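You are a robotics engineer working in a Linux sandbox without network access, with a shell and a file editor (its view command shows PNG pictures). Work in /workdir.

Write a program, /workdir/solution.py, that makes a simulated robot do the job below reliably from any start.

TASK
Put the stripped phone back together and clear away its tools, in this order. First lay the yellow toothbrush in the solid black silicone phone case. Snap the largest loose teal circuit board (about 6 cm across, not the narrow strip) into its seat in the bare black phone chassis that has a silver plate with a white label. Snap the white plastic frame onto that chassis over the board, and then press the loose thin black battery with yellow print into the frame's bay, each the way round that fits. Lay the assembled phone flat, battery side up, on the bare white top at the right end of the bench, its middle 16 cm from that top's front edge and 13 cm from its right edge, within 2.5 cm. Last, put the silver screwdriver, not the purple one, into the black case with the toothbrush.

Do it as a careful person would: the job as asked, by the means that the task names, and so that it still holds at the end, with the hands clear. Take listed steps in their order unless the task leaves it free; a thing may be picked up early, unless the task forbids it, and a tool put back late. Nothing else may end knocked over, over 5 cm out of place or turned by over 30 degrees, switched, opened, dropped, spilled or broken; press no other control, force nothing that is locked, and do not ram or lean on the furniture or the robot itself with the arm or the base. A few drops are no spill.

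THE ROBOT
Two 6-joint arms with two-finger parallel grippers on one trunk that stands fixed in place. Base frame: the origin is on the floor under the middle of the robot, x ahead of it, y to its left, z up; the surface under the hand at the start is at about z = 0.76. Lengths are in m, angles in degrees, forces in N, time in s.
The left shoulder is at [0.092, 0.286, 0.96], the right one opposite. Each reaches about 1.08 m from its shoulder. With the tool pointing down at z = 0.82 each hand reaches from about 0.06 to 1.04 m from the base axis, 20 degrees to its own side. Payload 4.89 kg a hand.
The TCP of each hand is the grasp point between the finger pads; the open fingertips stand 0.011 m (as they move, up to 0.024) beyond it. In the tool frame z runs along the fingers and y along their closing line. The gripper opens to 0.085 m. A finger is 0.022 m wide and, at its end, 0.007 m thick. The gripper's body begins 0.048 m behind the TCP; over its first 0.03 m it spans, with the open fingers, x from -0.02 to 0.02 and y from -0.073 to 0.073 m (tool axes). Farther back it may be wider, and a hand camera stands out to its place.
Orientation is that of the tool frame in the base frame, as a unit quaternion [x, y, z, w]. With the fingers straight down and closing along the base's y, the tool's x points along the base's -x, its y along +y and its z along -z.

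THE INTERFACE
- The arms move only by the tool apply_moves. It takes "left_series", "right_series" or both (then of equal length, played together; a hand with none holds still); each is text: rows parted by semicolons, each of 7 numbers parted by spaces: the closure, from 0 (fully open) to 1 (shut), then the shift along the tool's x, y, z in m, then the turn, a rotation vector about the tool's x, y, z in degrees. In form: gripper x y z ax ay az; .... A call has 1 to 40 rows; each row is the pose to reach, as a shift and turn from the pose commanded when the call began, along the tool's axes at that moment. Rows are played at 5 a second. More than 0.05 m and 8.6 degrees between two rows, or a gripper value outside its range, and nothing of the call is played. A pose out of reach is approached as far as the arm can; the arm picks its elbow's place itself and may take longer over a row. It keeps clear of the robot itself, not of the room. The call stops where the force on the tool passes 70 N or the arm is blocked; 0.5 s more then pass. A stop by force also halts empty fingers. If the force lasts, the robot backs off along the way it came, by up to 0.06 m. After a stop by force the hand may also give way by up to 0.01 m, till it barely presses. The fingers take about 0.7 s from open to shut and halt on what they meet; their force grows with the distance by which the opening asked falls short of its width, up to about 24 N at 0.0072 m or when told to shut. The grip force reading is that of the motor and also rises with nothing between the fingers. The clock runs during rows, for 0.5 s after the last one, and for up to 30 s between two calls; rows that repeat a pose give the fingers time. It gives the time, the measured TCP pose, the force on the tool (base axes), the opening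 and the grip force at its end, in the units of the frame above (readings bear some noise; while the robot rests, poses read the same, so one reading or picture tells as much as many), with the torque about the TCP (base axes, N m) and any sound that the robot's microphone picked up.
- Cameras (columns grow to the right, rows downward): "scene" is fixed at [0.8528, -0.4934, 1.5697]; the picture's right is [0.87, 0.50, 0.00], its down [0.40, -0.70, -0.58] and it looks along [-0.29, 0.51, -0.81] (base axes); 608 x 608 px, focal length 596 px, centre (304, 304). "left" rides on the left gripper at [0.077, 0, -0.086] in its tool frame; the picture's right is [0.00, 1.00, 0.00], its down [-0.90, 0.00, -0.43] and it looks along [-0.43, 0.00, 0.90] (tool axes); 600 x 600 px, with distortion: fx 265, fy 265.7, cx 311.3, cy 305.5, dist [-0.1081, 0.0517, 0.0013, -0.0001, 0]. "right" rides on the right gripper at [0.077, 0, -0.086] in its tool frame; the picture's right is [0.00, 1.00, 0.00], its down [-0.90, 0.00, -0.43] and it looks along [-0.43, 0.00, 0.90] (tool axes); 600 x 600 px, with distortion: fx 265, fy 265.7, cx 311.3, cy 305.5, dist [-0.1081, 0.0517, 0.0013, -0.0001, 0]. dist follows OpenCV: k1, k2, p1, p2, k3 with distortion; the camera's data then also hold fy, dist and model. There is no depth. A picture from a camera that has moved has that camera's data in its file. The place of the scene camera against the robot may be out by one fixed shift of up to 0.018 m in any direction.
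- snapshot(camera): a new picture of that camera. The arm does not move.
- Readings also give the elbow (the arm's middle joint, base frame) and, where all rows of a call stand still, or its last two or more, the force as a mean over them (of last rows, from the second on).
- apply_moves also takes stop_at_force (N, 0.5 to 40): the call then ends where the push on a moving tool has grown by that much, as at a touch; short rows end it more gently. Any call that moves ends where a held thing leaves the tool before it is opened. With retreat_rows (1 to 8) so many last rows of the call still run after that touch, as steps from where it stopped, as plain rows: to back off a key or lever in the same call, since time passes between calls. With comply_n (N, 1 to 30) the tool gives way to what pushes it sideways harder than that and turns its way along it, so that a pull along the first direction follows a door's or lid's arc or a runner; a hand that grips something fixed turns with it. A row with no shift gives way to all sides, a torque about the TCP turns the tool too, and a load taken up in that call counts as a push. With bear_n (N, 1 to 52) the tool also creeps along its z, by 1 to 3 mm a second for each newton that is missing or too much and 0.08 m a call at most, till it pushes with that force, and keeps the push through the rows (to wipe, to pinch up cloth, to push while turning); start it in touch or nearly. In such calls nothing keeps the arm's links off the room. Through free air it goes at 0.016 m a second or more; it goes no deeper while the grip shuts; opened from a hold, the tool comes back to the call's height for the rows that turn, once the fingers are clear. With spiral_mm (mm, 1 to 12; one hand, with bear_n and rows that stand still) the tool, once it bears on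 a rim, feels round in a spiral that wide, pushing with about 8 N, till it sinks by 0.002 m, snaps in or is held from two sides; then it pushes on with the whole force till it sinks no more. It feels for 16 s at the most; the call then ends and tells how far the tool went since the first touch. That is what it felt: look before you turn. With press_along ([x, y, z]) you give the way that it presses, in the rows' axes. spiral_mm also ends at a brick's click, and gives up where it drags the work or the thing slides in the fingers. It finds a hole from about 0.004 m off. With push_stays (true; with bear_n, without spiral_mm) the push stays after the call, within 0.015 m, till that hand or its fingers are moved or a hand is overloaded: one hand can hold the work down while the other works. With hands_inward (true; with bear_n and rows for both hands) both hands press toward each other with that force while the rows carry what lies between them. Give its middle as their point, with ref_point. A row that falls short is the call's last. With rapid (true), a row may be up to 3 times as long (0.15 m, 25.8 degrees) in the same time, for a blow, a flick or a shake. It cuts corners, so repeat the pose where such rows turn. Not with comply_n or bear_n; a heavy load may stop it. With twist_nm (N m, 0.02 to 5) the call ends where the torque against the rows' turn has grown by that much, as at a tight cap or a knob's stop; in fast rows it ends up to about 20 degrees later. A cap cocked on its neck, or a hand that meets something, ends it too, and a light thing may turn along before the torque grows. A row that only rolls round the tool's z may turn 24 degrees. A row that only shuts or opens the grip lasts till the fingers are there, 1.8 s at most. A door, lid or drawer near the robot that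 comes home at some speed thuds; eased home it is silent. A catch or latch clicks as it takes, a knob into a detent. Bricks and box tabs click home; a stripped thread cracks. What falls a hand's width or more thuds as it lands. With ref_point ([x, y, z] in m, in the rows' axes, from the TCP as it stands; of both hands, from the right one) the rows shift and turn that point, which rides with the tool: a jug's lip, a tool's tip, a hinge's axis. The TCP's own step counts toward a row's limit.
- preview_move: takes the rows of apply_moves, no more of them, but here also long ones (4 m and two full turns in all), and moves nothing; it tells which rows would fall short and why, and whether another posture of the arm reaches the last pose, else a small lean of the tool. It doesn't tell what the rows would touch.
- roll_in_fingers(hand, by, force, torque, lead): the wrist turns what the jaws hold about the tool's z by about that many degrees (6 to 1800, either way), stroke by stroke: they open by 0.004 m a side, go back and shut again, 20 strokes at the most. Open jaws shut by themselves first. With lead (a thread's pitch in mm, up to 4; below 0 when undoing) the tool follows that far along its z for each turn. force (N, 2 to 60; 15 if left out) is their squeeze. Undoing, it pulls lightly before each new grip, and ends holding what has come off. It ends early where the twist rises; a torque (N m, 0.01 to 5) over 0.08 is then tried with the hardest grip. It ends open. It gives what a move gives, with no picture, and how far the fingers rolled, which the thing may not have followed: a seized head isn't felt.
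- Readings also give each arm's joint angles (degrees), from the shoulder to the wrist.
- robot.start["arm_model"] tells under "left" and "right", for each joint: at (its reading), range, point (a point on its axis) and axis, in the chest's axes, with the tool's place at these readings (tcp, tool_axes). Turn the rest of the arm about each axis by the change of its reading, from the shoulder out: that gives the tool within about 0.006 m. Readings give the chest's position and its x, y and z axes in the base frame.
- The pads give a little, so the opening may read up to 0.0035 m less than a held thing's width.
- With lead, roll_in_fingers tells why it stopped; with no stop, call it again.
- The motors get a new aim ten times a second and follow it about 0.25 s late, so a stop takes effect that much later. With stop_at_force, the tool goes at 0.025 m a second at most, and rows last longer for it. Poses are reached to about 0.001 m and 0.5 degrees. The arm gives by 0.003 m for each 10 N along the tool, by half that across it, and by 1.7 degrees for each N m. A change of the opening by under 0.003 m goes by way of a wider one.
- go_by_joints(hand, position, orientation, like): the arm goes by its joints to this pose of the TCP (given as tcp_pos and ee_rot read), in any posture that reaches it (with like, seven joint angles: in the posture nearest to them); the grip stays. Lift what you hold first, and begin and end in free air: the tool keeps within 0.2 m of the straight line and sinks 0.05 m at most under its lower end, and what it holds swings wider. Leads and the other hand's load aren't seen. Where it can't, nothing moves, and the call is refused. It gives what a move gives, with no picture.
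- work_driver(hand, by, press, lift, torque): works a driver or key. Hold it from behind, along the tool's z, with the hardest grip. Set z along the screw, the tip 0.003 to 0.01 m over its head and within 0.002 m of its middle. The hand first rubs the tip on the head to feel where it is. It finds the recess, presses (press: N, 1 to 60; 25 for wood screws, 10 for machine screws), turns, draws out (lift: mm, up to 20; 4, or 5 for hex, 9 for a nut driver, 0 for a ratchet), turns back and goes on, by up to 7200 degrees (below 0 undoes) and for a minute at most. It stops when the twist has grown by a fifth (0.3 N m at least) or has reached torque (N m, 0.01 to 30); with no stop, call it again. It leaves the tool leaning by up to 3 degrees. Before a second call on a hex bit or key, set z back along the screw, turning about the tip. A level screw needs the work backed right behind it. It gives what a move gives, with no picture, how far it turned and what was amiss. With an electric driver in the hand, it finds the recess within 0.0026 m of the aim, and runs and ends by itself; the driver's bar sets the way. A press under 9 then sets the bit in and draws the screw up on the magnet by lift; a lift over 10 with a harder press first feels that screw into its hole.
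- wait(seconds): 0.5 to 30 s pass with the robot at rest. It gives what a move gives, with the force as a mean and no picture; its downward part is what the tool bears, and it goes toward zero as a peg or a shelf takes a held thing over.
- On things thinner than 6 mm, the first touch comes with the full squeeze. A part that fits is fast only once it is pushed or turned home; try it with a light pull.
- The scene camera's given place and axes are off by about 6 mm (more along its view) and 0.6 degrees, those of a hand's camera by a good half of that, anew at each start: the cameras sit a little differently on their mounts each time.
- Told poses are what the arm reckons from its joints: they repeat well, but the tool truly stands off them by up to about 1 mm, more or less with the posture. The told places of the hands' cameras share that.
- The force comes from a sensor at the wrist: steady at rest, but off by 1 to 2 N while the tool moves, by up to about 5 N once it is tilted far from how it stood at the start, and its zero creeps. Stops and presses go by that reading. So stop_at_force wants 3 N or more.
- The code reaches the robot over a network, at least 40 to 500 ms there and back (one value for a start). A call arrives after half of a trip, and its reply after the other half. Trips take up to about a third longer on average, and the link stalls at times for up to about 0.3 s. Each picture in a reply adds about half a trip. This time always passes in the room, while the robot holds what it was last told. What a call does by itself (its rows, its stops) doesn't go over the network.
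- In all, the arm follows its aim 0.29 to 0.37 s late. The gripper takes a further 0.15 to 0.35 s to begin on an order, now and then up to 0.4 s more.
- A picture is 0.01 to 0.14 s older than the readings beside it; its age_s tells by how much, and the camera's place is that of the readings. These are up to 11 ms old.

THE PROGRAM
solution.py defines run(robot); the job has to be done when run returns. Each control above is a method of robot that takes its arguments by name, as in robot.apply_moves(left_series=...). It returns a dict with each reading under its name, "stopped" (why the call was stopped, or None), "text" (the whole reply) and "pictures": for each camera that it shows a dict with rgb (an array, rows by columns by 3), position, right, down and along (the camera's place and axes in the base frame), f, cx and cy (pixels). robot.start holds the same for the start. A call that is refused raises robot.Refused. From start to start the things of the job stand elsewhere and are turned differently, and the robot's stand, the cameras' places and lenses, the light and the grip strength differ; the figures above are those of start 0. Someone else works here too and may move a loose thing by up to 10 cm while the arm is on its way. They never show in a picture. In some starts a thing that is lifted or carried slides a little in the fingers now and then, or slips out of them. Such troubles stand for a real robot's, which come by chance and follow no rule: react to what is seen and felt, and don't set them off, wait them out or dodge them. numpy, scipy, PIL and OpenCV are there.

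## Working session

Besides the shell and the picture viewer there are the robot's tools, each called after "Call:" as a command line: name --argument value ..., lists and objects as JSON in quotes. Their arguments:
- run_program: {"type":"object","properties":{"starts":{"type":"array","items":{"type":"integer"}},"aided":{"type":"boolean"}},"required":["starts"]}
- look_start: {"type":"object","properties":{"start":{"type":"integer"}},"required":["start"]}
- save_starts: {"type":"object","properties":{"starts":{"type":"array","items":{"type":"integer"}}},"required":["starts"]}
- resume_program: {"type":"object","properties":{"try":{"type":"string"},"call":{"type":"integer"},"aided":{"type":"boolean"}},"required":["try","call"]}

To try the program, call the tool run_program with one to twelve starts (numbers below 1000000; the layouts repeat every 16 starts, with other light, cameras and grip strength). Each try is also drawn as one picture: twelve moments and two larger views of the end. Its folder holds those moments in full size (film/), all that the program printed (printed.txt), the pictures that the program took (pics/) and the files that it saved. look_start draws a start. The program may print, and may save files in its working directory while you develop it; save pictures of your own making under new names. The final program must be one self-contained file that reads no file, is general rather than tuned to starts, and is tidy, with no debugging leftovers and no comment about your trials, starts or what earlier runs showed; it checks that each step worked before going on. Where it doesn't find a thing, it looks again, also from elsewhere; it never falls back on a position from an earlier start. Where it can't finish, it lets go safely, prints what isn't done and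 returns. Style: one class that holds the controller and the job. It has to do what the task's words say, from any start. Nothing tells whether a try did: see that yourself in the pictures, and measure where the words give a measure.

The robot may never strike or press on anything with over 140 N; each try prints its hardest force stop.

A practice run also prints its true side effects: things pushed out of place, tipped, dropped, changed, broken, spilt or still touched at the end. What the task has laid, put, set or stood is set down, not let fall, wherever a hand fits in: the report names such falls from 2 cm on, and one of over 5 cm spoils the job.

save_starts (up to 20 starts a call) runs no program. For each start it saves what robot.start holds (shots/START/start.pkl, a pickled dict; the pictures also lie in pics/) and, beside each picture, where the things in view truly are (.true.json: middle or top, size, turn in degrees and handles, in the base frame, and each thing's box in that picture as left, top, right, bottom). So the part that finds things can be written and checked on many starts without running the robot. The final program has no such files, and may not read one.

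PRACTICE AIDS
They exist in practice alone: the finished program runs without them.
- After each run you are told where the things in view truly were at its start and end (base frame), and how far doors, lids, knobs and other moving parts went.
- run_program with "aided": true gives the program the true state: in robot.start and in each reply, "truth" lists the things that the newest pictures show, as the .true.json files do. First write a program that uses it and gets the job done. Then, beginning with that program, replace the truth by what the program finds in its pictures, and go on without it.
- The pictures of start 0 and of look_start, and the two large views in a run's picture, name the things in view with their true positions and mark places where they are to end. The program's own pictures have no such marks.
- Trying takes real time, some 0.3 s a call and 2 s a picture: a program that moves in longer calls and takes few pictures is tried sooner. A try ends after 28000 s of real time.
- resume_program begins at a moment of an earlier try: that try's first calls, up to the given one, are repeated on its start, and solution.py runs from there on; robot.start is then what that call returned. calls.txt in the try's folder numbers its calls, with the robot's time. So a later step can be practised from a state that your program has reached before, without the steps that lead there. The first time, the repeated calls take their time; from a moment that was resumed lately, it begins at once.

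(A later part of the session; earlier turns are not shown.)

Call:
run_program --starts '[2010,2011,2013,86868]'

```text
start 2010: the program ran to its end; ended at 424 s after 216 calls; force stops 0; side effects: none; picture: runs/027_start2010/film.png
truly, at the start (base frame, m): toothbrush middle [0.578, 0.121, 0.768], turned -109.0 degrees; black silicone case top [0.857, -0.136, 0.764], turned 140.0 degrees; phone chassis middle [0.778, 0.104, 0.763], turned -91.0 degrees; white side top top [0.76, -0.285, 0.76], turned -90.0 degrees; silver screwdriver middle [0.797, -0.094, 0.765], turned -63.0 degrees; white phone frame middle [0.7, 0.19, 0.764], turned -90.0 degrees; large phone battery middle [0.782, 0.371, 0.783], turned -94.0 degrees; opened smartphone middle [0.793, 0.368, 0.782], turned -94.0 degrees; white tablet middle [0.79, 0.375, 0.773], turned -95.0 degrees; black tablet middle [0.803, 0.365, 0.764], turned -93.0 degrees; spray button middle [0.909, -0.297, 0.963], slid to -0.0 (shut 0.0, open 0.005); white spray head middle [0.909, -0.297, 0.857], turned -90.0 degrees; small charging plug middle [0.777, -0.134, 0.763], turned 123.0 degrees; phone battery middle [0.89, 0.19, 0.762], turned -90.0 degrees; clear spray bottle middle [0.909, -0.297, 0.85], turned -90.0 degrees; main circuit board middle [0.741, 0.031, 0.761], turned -91.0 degrees
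truly, at the end (base frame, m): toothbrush middle [0.882, -0.127, 0.776], turned -130.0 degrees; black silicone case top [0.855, -0.134, 0.764], turned 140.0 degrees; phone chassis middle [0.767, -0.289, 0.763], turned -90.0 degrees; white side top top [0.76, -0.285, 0.76], turned -90.0 degrees; silver screwdriver middle [0.843, -0.13, 0.769], turned -46.0 degrees; steel screw tray middle [0.675, 0.62, 0.766], turned -86.0 degrees; purple screwdriver middle [0.545, 0.726, 0.765], turned -86.0 degrees; purple screwdriver swivel cap middle [0.597, 0.733, 0.767], turned to 0.1 degrees (shut 0.0, open 360.0); large phone battery middle [0.782, 0.371, 0.783], turned -94.0 degrees; white tablet middle [0.79, 0.375, 0.773], turned -95.0 degrees; opened smartphone middle [0.793, 0.368, 0.782], turned -94.0 degrees; black tablet middle [0.803, 0.365, 0.764], turned -93.0 degrees
truly, parts that move: spray button slides from 0 (shut) to 5 (open) mm: -0 at the start, -0 to -0 on the way, -0 at the end; purple screwdriver swivel cap turns from 0 (shut) to 360 (open) degrees: 0.1 at the start, 0.1 to 0.1 on the way, 0.1 at the end; silver screwdriver swivel cap turns from 0 (shut) to 360 (open) degrees: -0 at the start, -0.9 to 1.9 on the way, -0.9 at the end; phone star key slides from 0 (shut) to 1 (open) mm: -0 at the start, -0 to -0 on the way, -0 at the end; phone seven key slides from 0 (shut) to 1 (open) mm: -0 at the start, -0 to -0 on the way, -0 at the end; phone four key slides from 0 (shut) to 1 (open) mm: -0 at the start, -0 to -0 on the way, -0 at the end; side power key slides from 0 (shut) to 0 (open) mm: -0 at the start, -0 to -0 on the way, -0 at the end; home key flex turns from 0 (shut) to 80 (open) degrees: 0 at the start, 0 to 0 on the way, 0 at the end
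Done: find the bench
Done: lay the toothbrush in the case
Done: snap the board into the chassis
Done: snap the frame onto the chassis
Done: press the battery into its bay
Done: lay the phone on the white top
Done: put the screwdriver in the case
Done: see that all has stayed in place

start 2011: the program ran to its end; ended at 415 s after 215 calls; force stops 0; side effects: none; picture: runs/027_start2011/film.png
truly, at the start (base frame, m): toothbrush middle [0.486, -0.015, 0.768], turned -168.0 degrees; black silicone case top [0.757, -0.086, 0.764], turned 140.0 degrees; phone chassis middle [0.763, 0.11, 0.763], turned -91.0 degrees; white side top top [0.66, -0.235, 0.76], turned -90.0 degrees; silver screwdriver middle [0.697, -0.044, 0.765], turned -63.0 degrees; spray button middle [0.809, -0.247, 0.963], slid to -0.0 (shut 0.0, open 0.005); white spray head middle [0.809, -0.247, 0.857], turned -90.0 degrees; large phone battery middle [0.682, 0.421, 0.783], turned -94.0 degrees; opened smartphone middle [0.693, 0.418, 0.782], turned -94.0 degrees; clear spray bottle middle [0.809, -0.247, 0.85], turned -90.0 degrees; white tablet middle [0.69, 0.425, 0.773], turned -95.0 degrees; white phone frame middle [0.6, 0.24, 0.764], turned -90.0 degrees; black tablet middle [0.703, 0.415, 0.764], turned -93.0 degrees; phone battery middle [0.79, 0.24, 0.762], turned -90.0 degrees; main circuit board middle [0.641, 0.081, 0.761], turned -91.0 degrees; phone star key middle [0.846, -0.176, 0.772], slid to -0.0 (shut 0.0, open 0.001)
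truly, at the end (base frame, m): toothbrush middle [0.783, -0.078, 0.776], turned -130.0 degrees; black silicone case top [0.757, -0.085, 0.764], turned 141.0 degrees; phone chassis middle [0.666, -0.239, 0.763], turned -90.0 degrees; white side top top [0.66, -0.235, 0.76], turned -90.0 degrees; silver screwdriver middle [0.742, -0.081, 0.769], turned -47.0 degrees; purple screwdriver middle [0.445, 0.776, 0.765], turned -86.0 degrees; phone battery middle [0.644, -0.237, 0.766], turned -89.0 degrees; white phone frame middle [0.666, -0.239, 0.765], turned -90.0 degrees
truly, parts that move: spray button slides from 0 (shut) to 5 (open) mm: -0 at the start, -0 to -0 on the way, -0 at the end; phone star key slides from 0 (shut) to 1 (open) mm: -0 at the start, -0 to -0 on the way, -0 at the end; phone zero key slides from 0 (shut) to 1 (open) mm: -0 at the start, -0 to -0 on the way, -0 at the end; silver screwdriver swivel cap turns from 0 (shut) to 360 (open) degrees: -0 at the start, -0 to 4 on the way, 0.8 at the end; phone seven key slides from 0 (shut) to 1 (open) mm: -0 at the start, -0 to -0 on the way, -0 at the end; phone four key slides from 0 (shut) to 1 (open) mm: -0 at the start, -0 to -0 on the way, -0 at the end; phone one key slides from 0 (shut) to 1 (open) mm: -0 at the start, -0 to -0 on the way, -0 at the end; side power key slides from 0 (shut) to 0 (open) mm: -0 at the start, -0 to -0 on the way, -0 at the end
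Done: find the bench
Done: lay the toothbrush in the case
Done: snap the board into the chassis
Done: snap the frame onto the chassis
Done: press the battery into its bay
Done: lay the phone on the white top
Done: put the screwdriver in the case
Done: see that all has stayed in place

start 2013: the program ran to its end; ended at 470 s after 221 calls; force stops 0; side effects: none; picture: runs/027_start2013/film.png
truly, at the start (base frame, m): toothbrush middle [0.579, 0.107, 0.768], turned 89.0 degrees; black silicone case top [0.757, -0.036, 0.764], turned 140.0 degrees; phone chassis middle [0.756, 0.205, 0.763], turned -91.0 degrees; white side top top [0.66, -0.185, 0.76], turned -90.0 degrees; silver screwdriver middle [0.697, 0.006, 0.765], turned -63.0 degrees; spray button middle [0.809, -0.197, 0.963], slid to -0.0 (shut 0.0, open 0.005); white spray head middle [0.809, -0.197, 0.857], turned -90.0 degrees; clear spray bottle middle [0.809, -0.197, 0.85], turned -90.0 degrees; white phone frame middle [0.6, 0.29, 0.764], turned -90.0 degrees; large phone battery middle [0.682, 0.471, 0.783], turned -94.0 degrees; main circuit board middle [0.641, 0.131, 0.761], turned -91.0 degrees; opened smartphone middle [0.693, 0.468, 0.782], turned -94.0 degrees; small charging plug middle [0.677, -0.034, 0.763], turned 123.0 degrees; white tablet middle [0.69, 0.475, 0.773], turned -95.0 degrees; phone battery middle [0.79, 0.29, 0.762], turned -90.0 degrees; black tablet middle [0.703, 0.465, 0.764], turned -93.0 degrees
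truly, at the end (base frame, m): toothbrush middle [0.755, -0.063, 0.775], turned 50.0 degrees; black silicone case top [0.757, -0.037, 0.764], turned 140.0 degrees; phone chassis middle [0.668, -0.191, 0.763], turned -90.0 degrees; white side top top [0.66, -0.185, 0.76], turned -90.0 degrees; silver screwdriver middle [0.743, -0.031, 0.769], turned -48.0 degrees; large phone battery middle [0.682, 0.471, 0.783], turned -94.0 degrees; opened smartphone middle [0.693, 0.468, 0.782], turned -94.0 degrees; white tablet middle [0.69, 0.475, 0.773], turned -95.0 degrees; black tablet middle [0.703, 0.465, 0.764], turned -93.0 degrees
truly, parts that move: spray button slides from 0 (shut) to 5 (open) mm: -0 at the start, -0 to -0 on the way, -0 at the end; phone star key slides from 0 (shut) to 1 (open) mm: -0 at the start, -0 to -0 on the way, -0 at the end; silver screwdriver swivel cap turns from 0 (shut) to 360 (open) degrees: -0 at the start, -0 to 2.4 on the way, -0 at the end; home key flex turns from 0 (shut) to 80 (open) degrees: 0 at the start, 0 to 0 on the way, 0 at the end; phone seven key slides from 0 (shut) to 1 (open) mm: -0 at the start, -0 to -0 on the way, -0 at the end; home key flex turns from 0 (shut) to 80 (open) degrees: 0 at the start, 0 to 0 on the way, 0 at the end; side power key slides from 0 (shut) to 0 (open) mm: -0 at the start, -0 to -0 on the way, -0 at the end; phone zero key slides from 0 (shut) to 1 (open) mm: -0 at the start, -0 to -0 on the way, -0 at the end
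Done: find the bench
Done: lay the toothbrush in the case
Done: snap the board into the chassis
Done: snap the frame onto the chassis
Done: press the battery into its bay
Done: lay the phone on the white top
Done: put the screwdriver in the case
Done: see that all has stayed in place

start 86868: the program ran to its end; ended at 477 s after 240 calls; force stops 0; side effects: none; picture: runs/027_start86868/film.png
truly, at the start (base frame, m): toothbrush middle [0.556, -0.055, 0.768], turned -17.0 degrees; black silicone case top [0.807, -0.086, 0.764], turned 140.0 degrees; phone chassis middle [0.813, 0.11, 0.763], turned -91.0 degrees; white side top top [0.71, -0.235, 0.76], turned -90.0 degrees; silver screwdriver middle [0.747, -0.044, 0.765], turned -63.0 degrees; white phone frame middle [0.65, 0.24, 0.764], turned -90.0 degrees; large phone battery middle [0.732, 0.421, 0.783], turned -94.0 degrees; opened smartphone middle [0.743, 0.418, 0.782], turned -94.0 degrees; white tablet middle [0.74, 0.425, 0.773], turned -95.0 degrees; black tablet middle [0.753, 0.415, 0.764], turned -93.0 degrees; spray button middle [0.859, -0.247, 0.963], slid to -0.0 (shut 0.0, open 0.005); white spray head middle [0.859, -0.247, 0.857], turned -90.0 degrees; main circuit board middle [0.691, 0.081, 0.761], turned -91.0 degrees; phone battery middle [0.84, 0.24, 0.762], turned -90.0 degrees; small charging plug middle [0.727, -0.084, 0.763], turned 123.0 degrees; clear spray bottle middle [0.859, -0.247, 0.85], turned -90.0 degrees
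truly, at the end (base frame, m): toothbrush middle [0.804, -0.111, 0.775], turned 50.0 degrees; black silicone case top [0.807, -0.086, 0.764], turned 141.0 degrees; phone chassis middle [0.719, -0.238, 0.763], turned -90.0 degrees; white side top top [0.71, -0.235, 0.76], turned -90.0 degrees; silver screwdriver middle [0.793, -0.08, 0.768], turned -47.0 degrees; large phone battery middle [0.732, 0.421, 0.783], turned -94.0 degrees; steel screw tray middle [0.625, 0.67, 0.766], turned -86.0 degrees; white tablet middle [0.74, 0.425, 0.773], turned -95.0 degrees; opened smartphone middle [0.743, 0.418, 0.782], turned -94.0 degrees; black tablet middle [0.753, 0.415, 0.764], turned -93.0 degrees; purple screwdriver middle [0.495, 0.776, 0.765], turned -86.0 degrees; purple screwdriver swivel cap middle [0.547, 0.783, 0.767], turned to 0.1 degrees (shut 0.0, open 360.0)
truly, parts that move: spray button slides from 0 (shut) to 5 (open) mm: -0 at the start, -0 to -0 on the way, -0 at the end; silver screwdriver swivel cap turns from 0 (shut) to 360 (open) degrees: -0 at the start, -1.3 to 0.1 on the way, 0 at the end; phone star key slides from 0 (shut) to 1 (open) mm: -0 at the start, -0 to -0 on the way, -0 at the end; phone seven key slides from 0 (shut) to 1 (open) mm: -0 at the start, -0 to -0 on the way, -0 at the end; phone four key slides from 0 (shut) to 1 (open) mm: -0 at the start, -0 to -0 on the way, -0 at the end; phone one key slides from 0 (shut) to 1 (open) mm: -0 at the start, -0 to -0 on the way, -0 at the end; side power key slides from 0 (shut) to 0 (open) mm: -0 at the start, -0 to -0 on the way, -0 at the end; phone call key slides from 0 (shut) to 1 (open) mm: -0 at the start, -0 to -0 on the way, -0 at the end
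Done: find the bench
Done: lay the toothbrush in the case
Done: snap the board into the chassis
The frame was lost.
Done: snap the frame onto the chassis
Done: press the battery into its bay
Done: lay the phone on the white top
Done: put the screwdriver in the case
Done: see that all has stayed in place
```

```bash
cd /workdir; cp solution.py dev/final_027.py; rm -rf dev/src_027; cp -r src dev/src_027
```

```text
(no output)
```

Call:
run_program --starts '[400000,400001,400002,400003,400004,400005,400006,400007,400008,400009,400010,400011]'

```text
start 400000: the program ran to its end; ended at 523 s after 275 calls; force stops 0; side effects: none; picture: runs/028_start400000/film.png
truly, at the start (base frame, m): toothbrush middle [0.577, 0.11, 0.768], turned 57.0 degrees; black silicone case top [0.757, -0.036, 0.764], turned 140.0 degrees; phone chassis middle [0.763, 0.16, 0.763], turned -91.0 degrees; white side top top [0.66, -0.185, 0.76], turned -90.0 degrees; silver screwdriver middle [0.697, 0.006, 0.765], turned -63.0 degrees; white phone frame middle [0.6, 0.29, 0.764], turned -90.0 degrees; large phone battery middle [0.682, 0.471, 0.783], turned -94.0 degrees; spray button middle [0.809, -0.197, 0.963], slid to -0.0 (shut 0.0, open 0.005); opened smartphone middle [0.693, 0.468, 0.782], turned -94.0 degrees; white tablet middle [0.69, 0.475, 0.773], turned -95.0 degrees; white spray head middle [0.809, -0.197, 0.857], turned -90.0 degrees; main circuit board middle [0.641, 0.131, 0.761], turned -91.0 degrees; black tablet middle [0.703, 0.465, 0.764], turned -93.0 degrees; phone battery middle [0.79, 0.29, 0.762], turned -90.0 degrees; small charging plug middle [0.677, -0.034, 0.763], turned 123.0 degrees; clear spray bottle middle [0.809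, -0.197, 0.85], turned -90.0 degrees
truly, at the end (base frame, m): toothbrush middle [0.754, -0.063, 0.775], turned 53.0 degrees; black silicone case top [0.758, -0.036, 0.764], turned 142.0 degrees; phone chassis middle [0.669, -0.187, 0.763], turned -90.0 degrees; white side top top [0.66, -0.185, 0.76], turned -90.0 degrees; silver screwdriver middle [0.742, -0.028, 0.769], turned -45.0 degrees; large phone battery middle [0.682, 0.471, 0.783], turned -94.0 degrees; opened smartphone middle [0.693, 0.468, 0.782], turned -94.0 degrees; white tablet middle [0.69, 0.475, 0.773], turned -95.0 degrees; black tablet middle [0.703, 0.465, 0.764], turned -93.0 degrees
truly, parts that move: spray button slides from 0 (shut) to 5 (open) mm: -0 at the start, -0 to -0 on the way, -0 at the end; silver screwdriver swivel cap turns from 0 (shut) to 360 (open) degrees: -0 at the start, -5.4 to -0 on the way, -5.4 at the end; home key flex turns from 0 (shut) to 80 (open) degrees: 0 at the start, 0 to 0 on the way, 0 at the end; home key flex turns from 0 (shut) to 80 (open) degrees: 0 at the start, 0 to 0 on the way, 0 at the end; phone star key slides from 0 (shut) to 1 (open) mm: -0 at the start, -0 to -0 on the way, -0 at the end; phone seven key slides from 0 (shut) to 1 (open) mm: -0 at the start, -0 to -0 on the way, -0 at the end; side power key slides from 0 (shut) to 0 (open) mm: -0 at the start, -0 to -0 on the way, -0 at the end; phone zero key slides from 0 (shut) to 1 (open) mm: -0 at the start, -0 to -0 on the way, -0 at the end
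Done: find the bench
Done: lay the toothbrush in the case
The board was lost.
Done: snap the board into the chassis
Done: snap the frame onto the chassis
The battery was lost.
The battery was put back.
Done: press the battery into its bay
The phone was lost.
Done: lay the phone on the white top
Done: put the screwdriver in the case
Done: see that all has stayed in place

start 400001: the program ran to its end; ended at 443 s after 231 calls; force stops 0; side effects: none; picture: runs/028_start400001/film.png
truly, at the start (base frame, m): toothbrush middle [0.466, 0.069, 0.768], turned 30.0 degrees; black silicone case top [0.757, -0.086, 0.764], turned 140.0 degrees; phone chassis middle [0.75, 0.165, 0.763], turned -91.0 degrees; white side top top [0.66, -0.235, 0.76], turned -90.0 degrees; silver screwdriver middle [0.697, -0.044, 0.765], turned -63.0 degrees; spray button middle [0.809, -0.247, 0.963], slid to -0.0 (shut 0.0, open 0.005); large phone battery middle [0.682, 0.421, 0.783], turned -94.0 degrees; white phone frame middle [0.6, 0.24, 0.764], turned -90.0 degrees; opened smartphone middle [0.693, 0.418, 0.782], turned -94.0 degrees; white spray head middle [0.809, -0.247, 0.857], turned -90.0 degrees; white tablet middle [0.69, 0.425, 0.773], turned -95.0 degrees; black tablet middle [0.703, 0.415, 0.764], turned -93.0 degrees; small charging plug middle [0.677, -0.084, 0.763], turned 123.0 degrees; clear spray bottle middle [0.809, -0.247, 0.85], turned -90.0 degrees; phone battery middle [0.79, 0.24, 0.762], turned -90.0 degrees; black silicone case middle [0.757, -0.086, 0.768], turned 140.0 degrees
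truly, at the end (base frame, m): toothbrush middle [0.753, -0.113, 0.775], turned 50.0 degrees; black silicone case top [0.758, -0.086, 0.764], turned 140.0 degrees; phone chassis middle [0.668, -0.24, 0.763], turned -90.0 degrees; white side top top [0.66, -0.235, 0.76], turned -90.0 degrees; silver screwdriver middle [0.743, -0.079, 0.769], turned -47.0 degrees; large phone battery middle [0.682, 0.421, 0.783], turned -94.0 degrees; white tablet middle [0.69, 0.425, 0.773], turned -95.0 degrees; opened smartphone middle [0.693, 0.418, 0.782], turned -94.0 degrees; steel screw tray middle [0.575, 0.67, 0.766], turned -86.0 degrees; black tablet middle [0.703, 0.415, 0.764], turned -93.0 degrees; purple screwdriver middle [0.445, 0.776, 0.765], turned -86.0 degrees; purple screwdriver swivel cap middle [0.497, 0.783, 0.767], turned to 0.1 degrees (shut 0.0, open 360.0); phone battery middle [0.647, -0.238, 0.766], turned -91.0 degrees; white phone frame middle [0.668, -0.24, 0.765], turned -90.0 degrees
truly, parts that move: spray button slides from 0 (shut) to 5 (open) mm: -0 at the start, -0 to -0 on the way, -0 at the end; silver screwdriver swivel cap turns from 0 (shut) to 360 (open) degrees: -0 at the start, -2.1 to 2.4 on the way, -0 at the end; phone star key slides from 0 (shut) to 1 (open) mm: -0 at the start, -0 to -0 on the way, -0 at the end; phone seven key slides from 0 (shut) to 1 (open) mm: -0 at the start, -0 to -0 on the way, -0 at the end; phone four key slides from 0 (shut) to 1 (open) mm: -0 at the start, -0 to -0 on the way, -0 at the end; phone one key slides from 0 (shut) to 1 (open) mm: -0 at the start, -0 to -0 on the way, -0 at the end; side power key slides from 0 (shut) to 0 (open) mm: -0 at the start, -0 to -0 on the way, -0 at the end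; home key flex turns from 0 (shut) to 80 (open) degrees: 0 at the start, 0 to 0 on the way, 0 at the end
Done: find the bench
Done: lay the toothbrush in the case
The board was lost.
Done: snap the board into the chassis
Done: snap the frame onto the chassis
Done: press the battery into its bay
Done: lay the phone on the white top
Done: put the screwdriver in the case
Done: see that all has stayed in place

start 400002: the program ran to its end; ended at 442 s after 229 calls; force stops 0; side effects: none; picture: runs/028_start400002/film.png
truly, at the start (base frame, m): toothbrush middle [0.521, 0.047, 0.768], turned -135.0 degrees; black silicone case top [0.807, -0.086, 0.764], turned 140.0 degrees; phone chassis middle [0.797, 0.149, 0.763], turned -91.0 degrees; white side top top [0.71, -0.235, 0.76], turned -90.0 degrees; silver screwdriver middle [0.747, -0.044, 0.765], turned -63.0 degrees; spray button middle [0.859, -0.247, 0.963], slid to -0.0 (shut 0.0, open 0.005); white spray head middle [0.859, -0.247, 0.857], turned -90.0 degrees; clear spray bottle middle [0.859, -0.247, 0.85], turned -90.0 degrees; white phone frame middle [0.65, 0.24, 0.764], turned -90.0 degrees; phone star key middle [0.896, -0.176, 0.772], slid to -0.0 (shut 0.0, open 0.001); phone zero key middle [0.907, -0.186, 0.772], slid to -0.0 (shut 0.0, open 0.001); phone hash key middle [0.918, -0.195, 0.772], slid to -0.0 (shut 0.0, open 0.001); phone seven key middle [0.902, -0.169, 0.772], slid to -0.0 (shut 0.0, open 0.001); phone eight key middle [0.913, -0.179, 0.772], slid to -0.0 (shut 0.0, open 0.001); phone nine key middle [0.924, -0.188, 0.772], slid to -0.0 (shut 0.0, open 0.001); phone four key middle [0.908, -0.162, 0.772], slid to -0.0 (shut 0.0, open 0.001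)
truly, at the end (base frame, m): toothbrush middle [0.832, -0.078, 0.776], turned -130.0 degrees; black silicone case top [0.808, -0.086, 0.764], turned 140.0 degrees; phone chassis middle [0.717, -0.238, 0.763], turned -90.0 degrees; white side top top [0.71, -0.235, 0.76], turned -90.0 degrees; silver screwdriver middle [0.792, -0.082, 0.769], turned -48.0 degrees
truly, parts that move: spray button slides from 0 (shut) to 5 (open) mm: -0 at the start, -0 to -0 on the way, -0 at the end; phone star key slides from 0 (shut) to 1 (open) mm: -0 at the start, -0 to -0 on the way, -0 at the end; phone zero key slides from 0 (shut) to 1 (open) mm: -0 at the start, -0 to -0 on the way, -0 at the end; phone hash key slides from 0 (shut) to 1 (open) mm: -0 at the start, -0 to -0 on the way, -0 at the end; phone seven key slides from 0 (shut) to 1 (open) mm: -0 at the start, -0 to -0 on the way, -0 at the end; phone eight key slides from 0 (shut) to 1 (open) mm: -0 at the start, -0 to -0 on the way, -0 at the end; phone nine key slides from 0 (shut) to 1 (open) mm: -0 at the start, -0 to -0 on the way, -0 at the end; phone four key slides from 0 (shut) to 1 (open) mm: -0 at the start, -0 to -0 on the way, -0 at the end
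Done: find the bench
Done: lay the toothbrush in the case
Done: snap the board into the chassis
Done: snap the frame onto the chassis
Done: press the battery into its bay
Done: lay the phone on the white top
Done: put the screwdriver in the case
Done: see that all has stayed in place

start 400003: the program ran to its end; ended at 500 s after 235 calls; force stops 0; side effects: none; picture: runs/028_start400003/film.png
truly, at the start (base frame, m): toothbrush middle [0.636, 0.092, 0.768], turned -144.0 degrees; black silicone case top [0.857, -0.086, 0.764], turned 140.0 degrees; phone chassis middle [0.848, 0.137, 0.763], turned -91.0 degrees; white side top top [0.76, -0.235, 0.76], turned -90.0 degrees; silver screwdriver middle [0.797, -0.044, 0.765], turned -63.0 degrees; white phone frame middle [0.7, 0.24, 0.764], turned -90.0 degrees; large phone battery middle [0.782, 0.421, 0.783], turned -94.0 degrees; small charging plug middle [0.777, -0.084, 0.763], turned 123.0 degrees; opened smartphone middle [0.793, 0.418, 0.782], turned -94.0 degrees; white tablet middle [0.79, 0.425, 0.773], turned -95.0 degrees; black tablet middle [0.803, 0.415, 0.764], turned -93.0 degrees; spray button middle [0.909, -0.247, 0.963], slid to -0.0 (shut 0.0, open 0.005); white spray head middle [0.909, -0.247, 0.857], turned -90.0 degrees; main circuit board middle [0.741, 0.081, 0.761], turned -91.0 degrees; black silicone case middle [0.857, -0.086, 0.768], turned 140.0 degrees; charging port board middle [0.809, 0.033, 0.761], turned -112.0 degrees
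truly, at the end (base frame, m): toothbrush middle [0.882, -0.076, 0.776], turned -130.0 degrees; black silicone case top [0.858, -0.085, 0.764], turned 141.0 degrees; phone chassis middle [0.768, -0.238, 0.763], turned -90.0 degrees; white side top top [0.76, -0.235, 0.76], turned -90.0 degrees; silver screwdriver middle [0.843, -0.08, 0.769], turned -48.0 degrees; steel screw tray middle [0.675, 0.67, 0.766], turned -86.0 degrees; large phone battery middle [0.782, 0.421, 0.783], turned -94.0 degrees; white tablet middle [0.79, 0.425, 0.773], turned -95.0 degrees; opened smartphone middle [0.793, 0.418, 0.782], turned -94.0 degrees; purple screwdriver middle [0.545, 0.776, 0.765], turned -86.0 degrees; black tablet middle [0.803, 0.415, 0.764], turned -93.0 degrees; purple screwdriver swivel cap middle [0.597, 0.783, 0.767], turned to 0.1 degrees (shut 0.0, open 360.0)
truly, parts that move: spray button slides from 0 (shut) to 5 (open) mm: -0 at the start, -0 to -0 on the way, -0 at the end; silver screwdriver swivel cap turns from 0 (shut) to 360 (open) degrees: -0 at the start, -2.6 to -0 on the way, 0 at the end; phone star key slides from 0 (shut) to 1 (open) mm: -0 at the start, -0 to -0 on the way, -0 at the end; phone seven key slides from 0 (shut) to 1 (open) mm: -0 at the start, -0 to -0 on the way, -0 at the end; phone four key slides from 0 (shut) to 1 (open) mm: -0 at the start, -0 to -0 on the way, -0 at the end; phone one key slides from 0 (shut) to 1 (open) mm: -0 at the start, -0 to -0 on the way, -0 at the end; side power key slides from 0 (shut) to 0 (open) mm: -0 at the start, -0 to -0 on the way, -0 at the end; phone call key slides from 0 (shut) to 1 (open) mm: -0 at the start, -0 to -0 on the way, -0 at the end
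Done: find the bench
Done: lay the toothbrush in the case
The board was lost.
The board was lost.
Done: snap the board into the chassis
Done: snap the frame onto the chassis
Done: press the battery into its bay
Done: lay the phone on the white top
Done: put the screwdriver in the case
Done: see that all has stayed in place

start 400004: the program ran to its end; ended at 455 s after 239 calls; force stops 0; side effects: none; picture: runs/028_start400004/film.png
truly, at the start (base frame, m): toothbrush middle [0.556, -0.055, 0.768], turned -17.0 degrees; black silicone case top [0.807, -0.086, 0.764], turned 140.0 degrees; phone chassis middle [0.813, 0.11, 0.763], turned -91.0 degrees; white side top top [0.71, -0.235, 0.76], turned -90.0 degrees; silver screwdriver middle [0.747, -0.044, 0.765], turned -63.0 degrees; white phone frame middle [0.65, 0.24, 0.764], turned -90.0 degrees; small charging plug middle [0.727, -0.084, 0.763], turned 123.0 degrees; spray button middle [0.859, -0.247, 0.963], slid to -0.0 (shut 0.0, open 0.005); white spray head middle [0.859, -0.247, 0.857], turned -90.0 degrees; large phone battery middle [0.732, 0.421, 0.783], turned -94.0 degrees; opened smartphone middle [0.743, 0.418, 0.782], turned -94.0 degrees; clear spray bottle middle [0.859, -0.247, 0.85], turned -90.0 degrees; white tablet middle [0.74, 0.425, 0.773], turned -95.0 degrees; main circuit board middle [0.691, 0.081, 0.761], turned -91.0 degrees; black tablet middle [0.753, 0.415, 0.764], turned -93.0 degrees; black silicone case middle [0.807, -0.086, 0.768], turned 140.0 degrees
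truly, at the end (base frame, m): toothbrush middle [0.803, -0.112, 0.775], turned 52.0 degrees; black silicone case top [0.806, -0.084, 0.764], turned 141.0 degrees; phone chassis middle [0.718, -0.24, 0.763], turned -90.0 degrees; white side top top [0.71, -0.235, 0.76], turned -90.0 degrees; silver screwdriver middle [0.792, -0.078, 0.769], turned -47.0 degrees; large phone battery middle [0.732, 0.421, 0.783], turned -94.0 degrees; steel screw tray middle [0.625, 0.67, 0.766], turned -86.0 degrees; white tablet middle [0.74, 0.425, 0.773], turned -95.0 degrees; opened smartphone middle [0.743, 0.418, 0.782], turned -94.0 degrees; black tablet middle [0.753, 0.415, 0.764], turned -93.0 degrees; purple screwdriver middle [0.495, 0.776, 0.765], turned -86.0 degrees; purple screwdriver swivel cap middle [0.547, 0.783, 0.767], turned to 0.1 degrees (shut 0.0, open 360.0)
truly, parts that move: spray button slides from 0 (shut) to 5 (open) mm: -0 at the start, -0 to -0 on the way, -0 at the end; silver screwdriver swivel cap turns from 0 (shut) to 360 (open) degrees: -0 at the start, -4.9 to -0 on the way, -0.1 at the end; phone star key slides from 0 (shut) to 1 (open) mm: -0 at the start, -0 to -0 on the way, -0 at the end; phone seven key slides from 0 (shut) to 1 (open) mm: -0 at the start, -0 to -0 on the way, -0 at the end; phone four key slides from 0 (shut) to 1 (open) mm: -0 at the start, -0 to -0 on the way, -0 at the end; phone one key slides from 0 (shut) to 1 (open) mm: -0 at the start, -0 to -0 on the way, -0 at the end; side power key slides from 0 (shut) to 0 (open) mm: -0 at the start, -0 to -0 on the way, -0 at the end; phone call key slides from 0 (shut) to 1 (open) mm: -0 at the start, -0 to -0 on the way, -0 at the end
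Done: find the bench
Done: lay the toothbrush in the case
The board was lost.
Done: snap the board into the chassis
Done: snap the frame onto the chassis
Done: press the battery into its bay
Done: lay the phone on the white top
Done: put the screwdriver in the case
Done: see that all has stayed in place

start 400005: the program ran to its end; ended at 439 s after 227 calls; force stops 0; side effects: none; picture: runs/028_start400005/film.png
truly, at the start (base frame, m): toothbrush middle [0.579, -0.024, 0.768], turned 19.0 degrees; black silicone case top [0.807, -0.086, 0.764], turned 140.0 degrees; phone chassis middle [0.793, 0.119, 0.763], turned -91.0 degrees; white side top top [0.71, -0.235, 0.76], turned -90.0 degrees; silver screwdriver middle [0.747, -0.044, 0.765], turned -63.0 degrees; white phone frame middle [0.65, 0.24, 0.764], turned -90.0 degrees; large phone battery middle [0.732, 0.421, 0.783], turned -94.0 degrees; opened smartphone middle [0.743, 0.418, 0.782], turned -94.0 degrees; white tablet middle [0.74, 0.425, 0.773], turned -95.0 degrees; phone battery middle [0.84, 0.24, 0.762], turned -90.0 degrees; black tablet middle [0.753, 0.415, 0.764], turned -93.0 degrees; main circuit board middle [0.691, 0.081, 0.761], turned -91.0 degrees; sensor flex strip middle [0.925, 0.223, 0.762], turned -66.0 degrees; spray button middle [0.859, -0.247, 0.963], slid to -0.0 (shut 0.0, open 0.005); charging port board middle [0.759, 0.033, 0.761], turned -112.0 degrees; sensor flex strip middle [0.933, 0.208, 0.762], turned to 0.0 degrees (shut 0.0, open 80.0)
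truly, at the end (base frame, m): toothbrush middle [0.803, -0.114, 0.775], turned 50.0 degrees; phone chassis middle [0.718, -0.24, 0.763], turned -90.0 degrees; silver screwdriver middle [0.792, -0.084, 0.768], turned -48.0 degrees
truly, parts that move: spray button slides from 0 (shut) to 5 (open) mm: -0 at the start, -0 to -0 on the way, -0 at the end; sensor flex strip turns from 0 (shut) to 80 (open) degrees: 0 at the start, 0 to 0 on the way, 0 at the end; silver screwdriver swivel cap turns from 0 (shut) to 360 (open) degrees: -0 at the start, -1.3 to 1.5 on the way, 0 at the end; phone star key slides from 0 (shut) to 1 (open) mm: -0 at the start, -0 to -0 on the way, -0 at the end; phone seven key slides from 0 (shut) to 1 (open) mm: -0 at the start, -0 to -0 on the way, -0 at the end; phone four key slides from 0 (shut) to 1 (open) mm: -0 at the start, -0 to -0 on the way, -0 at the end; phone one key slides from 0 (shut) to 1 (open) mm: -0 at the start, -0 to -0 on the way, -0 at the end; side power key slides from 0 (shut) to 0 (open) mm: -0 at the start, -0 to -0 on the way, -0 at the end
Done: find the bench
Done: lay the toothbrush in the case
Done: snap the board into the chassis
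Done: snap the frame onto the chassis
Done: press the battery into its bay
Done: lay the phone on the white top
Done: put the screwdriver in the case
Done: see that all has stayed in place

start 400006: the program ran to its end; ended at 460 s after 233 calls; force stops 0; side effects: none; picture: runs/028_start400006/film.png
truly, at the start (base frame, m): toothbrush middle [0.656, 0.022, 0.768], turned -91.0 degrees; black silicone case top [0.857, -0.036, 0.764], turned 140.0 degrees; phone chassis middle [0.79, 0.203, 0.763], turned -91.0 degrees; white side top top [0.76, -0.185, 0.76], turned -90.0 degrees; silver screwdriver middle [0.797, 0.006, 0.765], turned -63.0 degrees; spray button middle [0.909, -0.197, 0.963], slid to -0.0 (shut 0.0, open 0.005); white spray head middle [0.909, -0.197, 0.857], turned -90.0 degrees; large phone battery middle [0.782, 0.471, 0.783], turned -94.0 degrees; white phone frame middle [0.7, 0.29, 0.764], turned -90.0 degrees; opened smartphone middle [0.793, 0.468, 0.782], turned -94.0 degrees; white tablet middle [0.79, 0.475, 0.773], turned -95.0 degrees; clear spray bottle middle [0.909, -0.197, 0.85], turned -90.0 degrees; black tablet middle [0.803, 0.465, 0.764], turned -93.0 degrees; small charging plug middle [0.777, -0.034, 0.763], turned 123.0 degrees; phone battery middle [0.89, 0.29, 0.762], turned -90.0 degrees; main circuit board middle [0.741, 0.131, 0.761], turned -91.0 degrees
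truly, at the end (base frame, m): toothbrush middle [0.879, -0.028, 0.776], turned -127.0 degrees; black silicone case top [0.856, -0.036, 0.764], turned 141.0 degrees; phone chassis middle [0.766, -0.189, 0.763], turned -91.0 degrees; white side top top [0.76, -0.185, 0.76], turned -90.0 degrees; silver screwdriver middle [0.838, -0.029, 0.769], turned -46.0 degrees; large phone battery middle [0.782, 0.471, 0.783], turned -94.0 degrees; white tablet middle [0.79, 0.475, 0.773], turned -95.0 degrees; opened smartphone middle [0.793, 0.468, 0.782], turned -94.0 degrees; steel screw tray middle [0.675, 0.72, 0.766], turned -86.0 degrees; black tablet middle [0.803, 0.465, 0.764], turned -93.0 degrees
truly, parts that move: spray button slides from 0 (shut) to 5 (open) mm: -0 at the start, -0 to -0 on the way, -0 at the end; silver screwdriver swivel cap turns from 0 (shut) to 360 (open) degrees: -0 at the start, -4 to 1.1 on the way, -4 at the end; phone star key slides from 0 (shut) to 1 (open) mm: -0 at the start, -0 to -0 on the way, -0 at the end; phone seven key slides from 0 (shut) to 1 (open) mm: -0 at the start, -0 to -0 on the way, -0 at the end; phone four key slides from 0 (shut) to 1 (open) mm: -0 at the start, -0 to -0 on the way, -0 at the end; phone one key slides from 0 (shut) to 1 (open) mm: -0 at the start, -0 to -0 on the way, -0 at the end; side power key slides from 0 (shut) to 0 (open) mm: -0 at the start, -0 to -0 on the way, -0 at the end; phone call key slides from 0 (shut) to 1 (open) mm: -0 at the start, -0 to -0 on the way, -0 at the end
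Done: find the bench
Done: lay the toothbrush in the case
Done: snap the board into the chassis
Done: snap the frame onto the chassis
Done: press the battery into its bay
Done: lay the phone on the white top
Done: put the screwdriver in the case
Done: see that all has stayed in place

start 400007: the program ran to its end; ended at 435 s after 232 calls; force stops 0; side effects: none; picture: runs/028_start400007/film.png
truly, at the start (base frame, m): toothbrush middle [0.635, 0.188, 0.768], turned 167.0 degrees; black silicone case top [0.857, -0.036, 0.764], turned 140.0 degrees; phone chassis middle [0.848, 0.182, 0.763], turned -91.0 degrees; white side top top [0.76, -0.185, 0.76], turned -90.0 degrees; silver screwdriver middle [0.797, 0.006, 0.765], turned -63.0 degrees; white phone frame middle [0.7, 0.29, 0.764], turned -90.0 degrees; spray button middle [0.909, -0.197, 0.963], slid to -0.0 (shut 0.0, open 0.005); small charging plug middle [0.777, -0.034, 0.763], turned 123.0 degrees; white spray head middle [0.909, -0.197, 0.857], turned -90.0 degrees; large phone battery middle [0.782, 0.471, 0.783], turned -94.0 degrees; opened smartphone middle [0.793, 0.468, 0.782], turned -94.0 degrees; white tablet middle [0.79, 0.475, 0.773], turned -95.0 degrees; clear spray bottle middle [0.909, -0.197, 0.85], turned -90.0 degrees; black tablet middle [0.803, 0.465, 0.764], turned -93.0 degrees; black silicone case middle [0.857, -0.036, 0.768], turned 140.0 degrees; main circuit board middle [0.741, 0.131, 0.761], turned -91.0 degrees
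truly, at the end (base frame, m): toothbrush middle [0.881, -0.027, 0.777], turned -127.0 degrees; black silicone case top [0.855, -0.037, 0.764], turned 141.0 degrees; phone chassis middle [0.767, -0.188, 0.763], turned -90.0 degrees; white side top top [0.76, -0.185, 0.76], turned -90.0 degrees; silver screwdriver middle [0.839, -0.03, 0.769], turned -46.0 degrees; large phone battery middle [0.782, 0.471, 0.783], turned -94.0 degrees; white tablet middle [0.79, 0.475, 0.773], turned -95.0 degrees; opened smartphone middle [0.793, 0.468, 0.782], turned -94.0 degrees; steel screw tray middle [0.675, 0.72, 0.766], turned -86.0 degrees; black tablet middle [0.803, 0.465, 0.764], turned -93.0 degrees
truly, parts that move: spray button slides from 0 (shut) to 5 (open) mm: -0 at the start, -0 to -0 on the way, -0 at the end; silver screwdriver swivel cap turns from 0 (shut) to 360 (open) degrees: -0 at the start, -1.9 to 1.2 on the way, -1.9 at the end; phone star key slides from 0 (shut) to 1 (open) mm: -0 at the start, -0 to -0 on the way, -0 at the end; phone seven key slides from 0 (shut) to 1 (open) mm: -0 at the start, -0 to -0 on the way, -0 at the end; phone four key slides from 0 (shut) to 1 (open) mm: -0 at the start, -0 to -0 on the way, -0 at the end; phone one key slides from 0 (shut) to 1 (open) mm: -0 at the start, -0 to -0 on the way, -0 at the end; home key flex turns from 0 (shut) to 80 (open) degrees: 0 at the start, 0 to 0 on the way, 0 at the end; side power key slides from 0 (shut) to 0 (open) mm: -0 at the start, -0 to -0 on the way, -0 at the end
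Done: find the bench
Done: lay the toothbrush in the case
Done: snap the board into the chassis
Done: snap the frame onto the chassis
Done: press the battery into its bay
Done: lay the phone on the white top
Done: put the screwdriver in the case
Done: see that all has stayed in place

start 400008: the program ran to its end; ended at 426 s after 227 calls; force stops 0; side effects: none; picture: runs/028_start400008/film.png
truly, at the start (base frame, m): toothbrush middle [0.593, 0.029, 0.768], turned -133.0 degrees; black silicone case top [0.857, -0.086, 0.764], turned 140.0 degrees; phone chassis middle [0.863, 0.11, 0.763], turned -91.0 degrees; white side top top [0.76, -0.235, 0.76], turned -90.0 degrees; silver screwdriver middle [0.797, -0.044, 0.765], turned -63.0 degrees; spray button middle [0.909, -0.247, 0.963], slid to -0.0 (shut 0.0, open 0.005); large phone battery middle [0.782, 0.421, 0.783], turned -94.0 degrees; opened smartphone middle [0.793, 0.418, 0.782], turned -94.0 degrees; white tablet middle [0.79, 0.425, 0.773], turned -95.0 degrees; white spray head middle [0.909, -0.247, 0.857], turned -90.0 degrees; black tablet middle [0.803, 0.415, 0.764], turned -93.0 degrees; white phone frame middle [0.7, 0.24, 0.764], turned -90.0 degrees; clear spray bottle middle [0.909, -0.247, 0.85], turned -90.0 degrees; phone battery middle [0.89, 0.24, 0.762], turned -90.0 degrees; steel screw tray middle [0.675, 0.67, 0.766], turned -86.0 degrees; small charging plug middle [0.777, -0.084, 0.763], turned 123.0 degrees
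truly, at the end (base frame, m): toothbrush middle [0.883, -0.078, 0.776], turned -131.0 degrees; black silicone case top [0.858, -0.085, 0.764], turned 140.0 degrees; phone chassis middle [0.768, -0.238, 0.763], turned -90.0 degrees; white side top top [0.76, -0.235, 0.76], turned -90.0 degrees; silver screwdriver middle [0.842, -0.083, 0.768], turned -48.0 degrees; steel screw tray middle [0.675, 0.67, 0.766], turned -86.0 degrees; large phone battery middle [0.782, 0.421, 0.783], turned -94.0 degrees; white tablet middle [0.79, 0.425, 0.773], turned -95.0 degrees; opened smartphone middle [0.793, 0.418, 0.782], turned -94.0 degrees; purple screwdriver middle [0.545, 0.776, 0.765], turned -86.0 degrees; black tablet middle [0.803, 0.415, 0.764], turned -93.0 degrees; purple screwdriver swivel cap middle [0.597, 0.783, 0.767], turned to 0.1 degrees (shut 0.0, open 360.0)
truly, parts that move: spray button slides from 0 (shut) to 5 (open) mm: -0 at the start, -0 to -0 on the way, -0 at the end; silver screwdriver swivel cap turns from 0 (shut) to 360 (open) degrees: -0 at the start, -1.2 to 0.1 on the way, 0.1 at the end; phone star key slides from 0 (shut) to 1 (open) mm: -0 at the start, -0 to -0 on the way, -0 at the end; phone seven key slides from 0 (shut) to 1 (open) mm: -0 at the start, -0 to -0 on the way, -0 at the end; phone four key slides from 0 (shut) to 1 (open) mm: -0 at the start, -0 to -0 on the way, -0 at the end; phone one key slides from 0 (shut) to 1 (open) mm: -0 at the start, -0 to -0 on the way, -0 at the end; side power key slides from 0 (shut) to 0 (open) mm: -0 at the start, -0 to -0 on the way, -0 at the end; phone call key slides from 0 (shut) to 1 (open) mm: -0 at the start, -0 to -0 on the way, -0 at the end
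Done: find the bench
Done: lay the toothbrush in the case
Done: snap the board into the chassis
Done: snap the frame onto the chassis
Done: press the battery into its bay
Done: lay the phone on the white top
Done: put the screwdriver in the case
Done: see that all has stayed in place

start 400009: the program ran to its end; ended at 528 s after 247 calls; force stops 0; side effects: none; picture: runs/028_start400009/film.png
truly, at the start (base frame, m): toothbrush middle [0.584, -0.005, 0.768], turned 9.0 degrees; black silicone case top [0.857, -0.086, 0.764], turned 140.0 degrees; phone chassis middle [0.624, 0.134, 0.763], turned -91.0 degrees; white side top top [0.76, -0.235, 0.76], turned -90.0 degrees; silver screwdriver middle [0.797, -0.044, 0.765], turned -63.0 degrees; spray button middle [0.909, -0.247, 0.963], slid to -0.0 (shut 0.0, open 0.005); white spray head middle [0.909, -0.247, 0.857], turned -90.0 degrees; white phone frame middle [0.7, 0.24, 0.764], turned -90.0 degrees; clear spray bottle middle [0.909, -0.247, 0.85], turned -90.0 degrees; large phone battery middle [0.782, 0.421, 0.783], turned -94.0 degrees; opened smartphone middle [0.793, 0.418, 0.782], turned -94.0 degrees; white tablet middle [0.79, 0.425, 0.773], turned -95.0 degrees; main circuit board middle [0.741, 0.081, 0.761], turned -91.0 degrees; black tablet middle [0.803, 0.415, 0.764], turned -93.0 degrees; small charging plug middle [0.777, -0.084, 0.763], turned 123.0 degrees; phone battery middle [0.89, 0.24, 0.762], turned -90.0 degrees
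truly, at the end (base frame, m): toothbrush middle [0.855, -0.113, 0.775], turned 49.0 degrees; black silicone case top [0.859, -0.086, 0.763], turned 140.0 degrees; phone chassis middle [0.768, -0.239, 0.763], turned -89.0 degrees; white side top top [0.76, -0.235, 0.76], turned -90.0 degrees; silver screwdriver middle [0.845, -0.082, 0.768], turned -48.0 degrees; steel screw tray middle [0.675, 0.67, 0.766], turned -86.0 degrees; large phone battery middle [0.782, 0.421, 0.783], turned -94.0 degrees; white tablet middle [0.79, 0.425, 0.773], turned -95.0 degrees; opened smartphone middle [0.793, 0.418, 0.782], turned -94.0 degrees; purple screwdriver middle [0.545, 0.776, 0.765], turned -86.0 degrees; black tablet middle [0.803, 0.415, 0.764], turned -93.0 degrees; purple screwdriver swivel cap middle [0.597, 0.783, 0.767], turned to 0.1 degrees (shut 0.0, open 360.0)
truly, parts that move: spray button slides from 0 (shut) to 5 (open) mm: -0 at the start, -0 to -0 on the way, -0 at the end; phone star key slides from 0 (shut) to 1 (open) mm: -0 at the start, -0 to -0 on the way, -0 at the end; silver screwdriver swivel cap turns from 0 (shut) to 360 (open) degrees: -0 at the start, -1 to 0.2 on the way, 0 at the end; phone seven key slides from 0 (shut) to 1 (open) mm: -0 at the start, -0 to -0 on the way, -0 at the end; side power key slides from 0 (shut) to 0 (open) mm: -0 at the start, -0 to -0 on the way, -0 at the end; home key flex turns from 0 (shut) to 80 (open) degrees: 0 at the start, 0 to 0 on the way, 0 at the end; phone call key slides from 0 (shut) to 1 (open) mm: -0 at the start, -0 to -0 on the way, -0 at the end; phone one key slides from 0 (shut) to 1 (open) mm: -0 at the start, -0 to -0 on the way, -0 at the end
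Done: find the bench
Done: lay the toothbrush in the case
Done: snap the board into the chassis
Done: snap the frame onto the chassis
Done: press the battery into its bay
Done: lay the phone on the white top
Done: put the screwdriver in the case
Done: see that all has stayed in place

start 400010: the program ran to its end; ended at 416 s after 219 calls; force stops 0; side effects: none; picture: runs/028_start400010/film.png
truly, at the start (base frame, m): toothbrush middle [0.578, 0.121, 0.768], turned -109.0 degrees; black silicone case top [0.857, -0.136, 0.764], turned 140.0 degrees; phone chassis middle [0.778, 0.104, 0.763], turned -91.0 degrees; white side top top [0.76, -0.285, 0.76], turned -90.0 degrees; silver screwdriver middle [0.797, -0.094, 0.765], turned -63.0 degrees; spray button middle [0.909, -0.297, 0.963], slid to -0.0 (shut 0.0, open 0.005); white spray head middle [0.909, -0.297, 0.857], turned -90.0 degrees; small charging plug middle [0.777, -0.134, 0.763], turned 123.0 degrees; clear spray bottle middle [0.909, -0.297, 0.85], turned -90.0 degrees; white phone frame middle [0.7, 0.19, 0.764], turned -90.0 degrees; black silicone case middle [0.856, -0.136, 0.768], turned 140.0 degrees; silver screwdriver swivel cap middle [0.847, -0.063, 0.766], turned to -0.0 degrees (shut 0.0, open 360.0); charging port board middle [0.809, -0.017, 0.761], turned -112.0 degrees; small antenna board middle [0.854, -0.045, 0.761], turned -20.0 degrees; main circuit board middle [0.741, 0.031, 0.761], turned -91.0 degrees; phone star key middle [0.946, -0.226, 0.772], slid to -0.0 (shut 0.0, open 0.001)
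truly, at the end (base frame, m): toothbrush middle [0.883, -0.128, 0.776], turned -131.0 degrees; black silicone case top [0.858, -0.135, 0.764], turned 140.0 degrees; phone chassis middle [0.768, -0.288, 0.763], turned -90.0 degrees; white side top top [0.76, -0.285, 0.76], turned -90.0 degrees; silver screwdriver middle [0.84, -0.134, 0.769], turned -46.0 degrees; large phone battery middle [0.782, 0.371, 0.783], turned -94.0 degrees; white tablet middle [0.79, 0.375, 0.773], turned -95.0 degrees; opened smartphone middle [0.793, 0.368, 0.782], turned -94.0 degrees; black tablet middle [0.803, 0.365, 0.764], turned -93.0 degrees
truly, parts that move: spray button slides from 0 (shut) to 5 (open) mm: -0 at the start, -0 to -0 on the way, -0 at the end; silver screwdriver swivel cap turns from 0 (shut) to 360 (open) degrees: -0 at the start, -3.1 to 0.1 on the way, -3.1 at the end; phone star key slides from 0 (shut) to 1 (open) mm: -0 at the start, -0 to -0 on the way, -0 at the end; purple screwdriver swivel cap turns from 0 (shut) to 360 (open) degrees: 0.1 at the start, 0.1 to 0.1 on the way, 0.1 at the end; home key flex turns from 0 (shut) to 80 (open) degrees: 0 at the start, 0 to 0 on the way, 0 at the end; home key flex turns from 0 (shut) to 80 (open) degrees: 0 at the start, 0 to 0 on the way, 0 at the end; phone seven key slides from 0 (shut) to 1 (open) mm: -0 at the start, -0 to -0 on the way, -0 at the end; phone four key slides from 0 (shut) to 1 (open) mm: -0 at the start, -0 to -0 on the way, -0 at the end
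Done: find the bench
Done: lay the toothbrush in the case
Done: snap the board into the chassis
Done: snap the frame onto the chassis
Done: press the battery into its bay
Done: lay the phone on the white top
Done: put the screwdriver in the case
Done: see that all has stayed in place

start 400011: the program ran to its end; ended at 452 s after 216 calls; force stops 0; side effects: none; picture: runs/028_start400011/film.png
truly, at the start (base frame, m): toothbrush middle [0.486, -0.015, 0.768], turned -168.0 degrees; black silicone case top [0.757, -0.086, 0.764], turned 140.0 degrees; phone chassis middle [0.763, 0.11, 0.763], turned -91.0 degrees; white side top top [0.66, -0.235, 0.76], turned -90.0 degrees; silver screwdriver middle [0.697, -0.044, 0.765], turned -63.0 degrees; spray button middle [0.809, -0.247, 0.963], slid to -0.0 (shut 0.0, open 0.005); white spray head middle [0.809, -0.247, 0.857], turned -90.0 degrees; clear spray bottle middle [0.809, -0.247, 0.85], turned -90.0 degrees; opened smartphone middle [0.693, 0.418, 0.782], turned -94.0 degrees; large phone battery middle [0.682, 0.421, 0.783], turned -94.0 degrees; white phone frame middle [0.6, 0.24, 0.764], turned -90.0 degrees; white tablet middle [0.69, 0.425, 0.773], turned -95.0 degrees; phone battery middle [0.79, 0.24, 0.762], turned -90.0 degrees; black tablet middle [0.703, 0.415, 0.764], turned -93.0 degrees; small charging plug middle [0.677, -0.084, 0.763], turned 123.0 degrees; black silicone case middle [0.757, -0.086, 0.768], turned 140.0 degrees
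truly, at the end (base frame, m): toothbrush middle [0.784, -0.078, 0.776], turned -129.0 degrees; black silicone case top [0.759, -0.086, 0.764], turned 142.0 degrees; phone chassis middle [0.668, -0.239, 0.763], turned -90.0 degrees; white side top top [0.66, -0.235, 0.76], turned -90.0 degrees; silver screwdriver middle [0.744, -0.08, 0.769], turned -46.0 degrees; large phone battery middle [0.682, 0.421, 0.783], turned -94.0 degrees; white tablet middle [0.69, 0.425, 0.773], turned -95.0 degrees; opened smartphone middle [0.693, 0.418, 0.782], turned -94.0 degrees; steel screw tray middle [0.575, 0.67, 0.766], turned -86.0 degrees; black tablet middle [0.703, 0.415, 0.764], turned -93.0 degrees; purple screwdriver middle [0.445, 0.776, 0.765], turned -86.0 degrees; purple screwdriver swivel cap middle [0.497, 0.783, 0.767], turned to 0.1 degrees (shut 0.0, open 360.0); phone battery middle [0.646, -0.237, 0.766], turned -91.0 degrees; white phone frame middle [0.668, -0.239, 0.765], turned -90.0 degrees
truly, parts that move: spray button slides from 0 (shut) to 5 (open) mm: -0 at the start, -0 to -0 on the way, -0 at the end; phone star key slides from 0 (shut) to 1 (open) mm: -0 at the start, -0 to -0 on the way, -0 at the end; phone seven key slides from 0 (shut) to 1 (open) mm: -0 at the start, -0 to -0 on the way, -0 at the end; phone zero key slides from 0 (shut) to 1 (open) mm: -0 at the start, -0 to -0 on the way, -0 at the end; silver screwdriver swivel cap turns from 0 (shut) to 360 (open) degrees: -0 at the start, -0 to 1.2 on the way, 0.1 at the end; phone four key slides from 0 (shut) to 1 (open) mm: -0 at the start, -0 to -0 on the way, -0 at the end; phone one key slides from 0 (shut) to 1 (open) mm: -0 at the start, -0 to -0 on the way, -0 at the end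; side power key slides from 0 (shut) to 0 (open) mm: -0 at the start, -0 to -0 on the way, -0 at the end
Done: find the bench
Done: lay the toothbrush in the case
Done: snap the board into the chassis
Done: snap the frame onto the chassis
Done: press the battery into its bay
Done: lay the phone on the white top
Done: put the screwdriver in the case
Done: see that all has stayed in place
```

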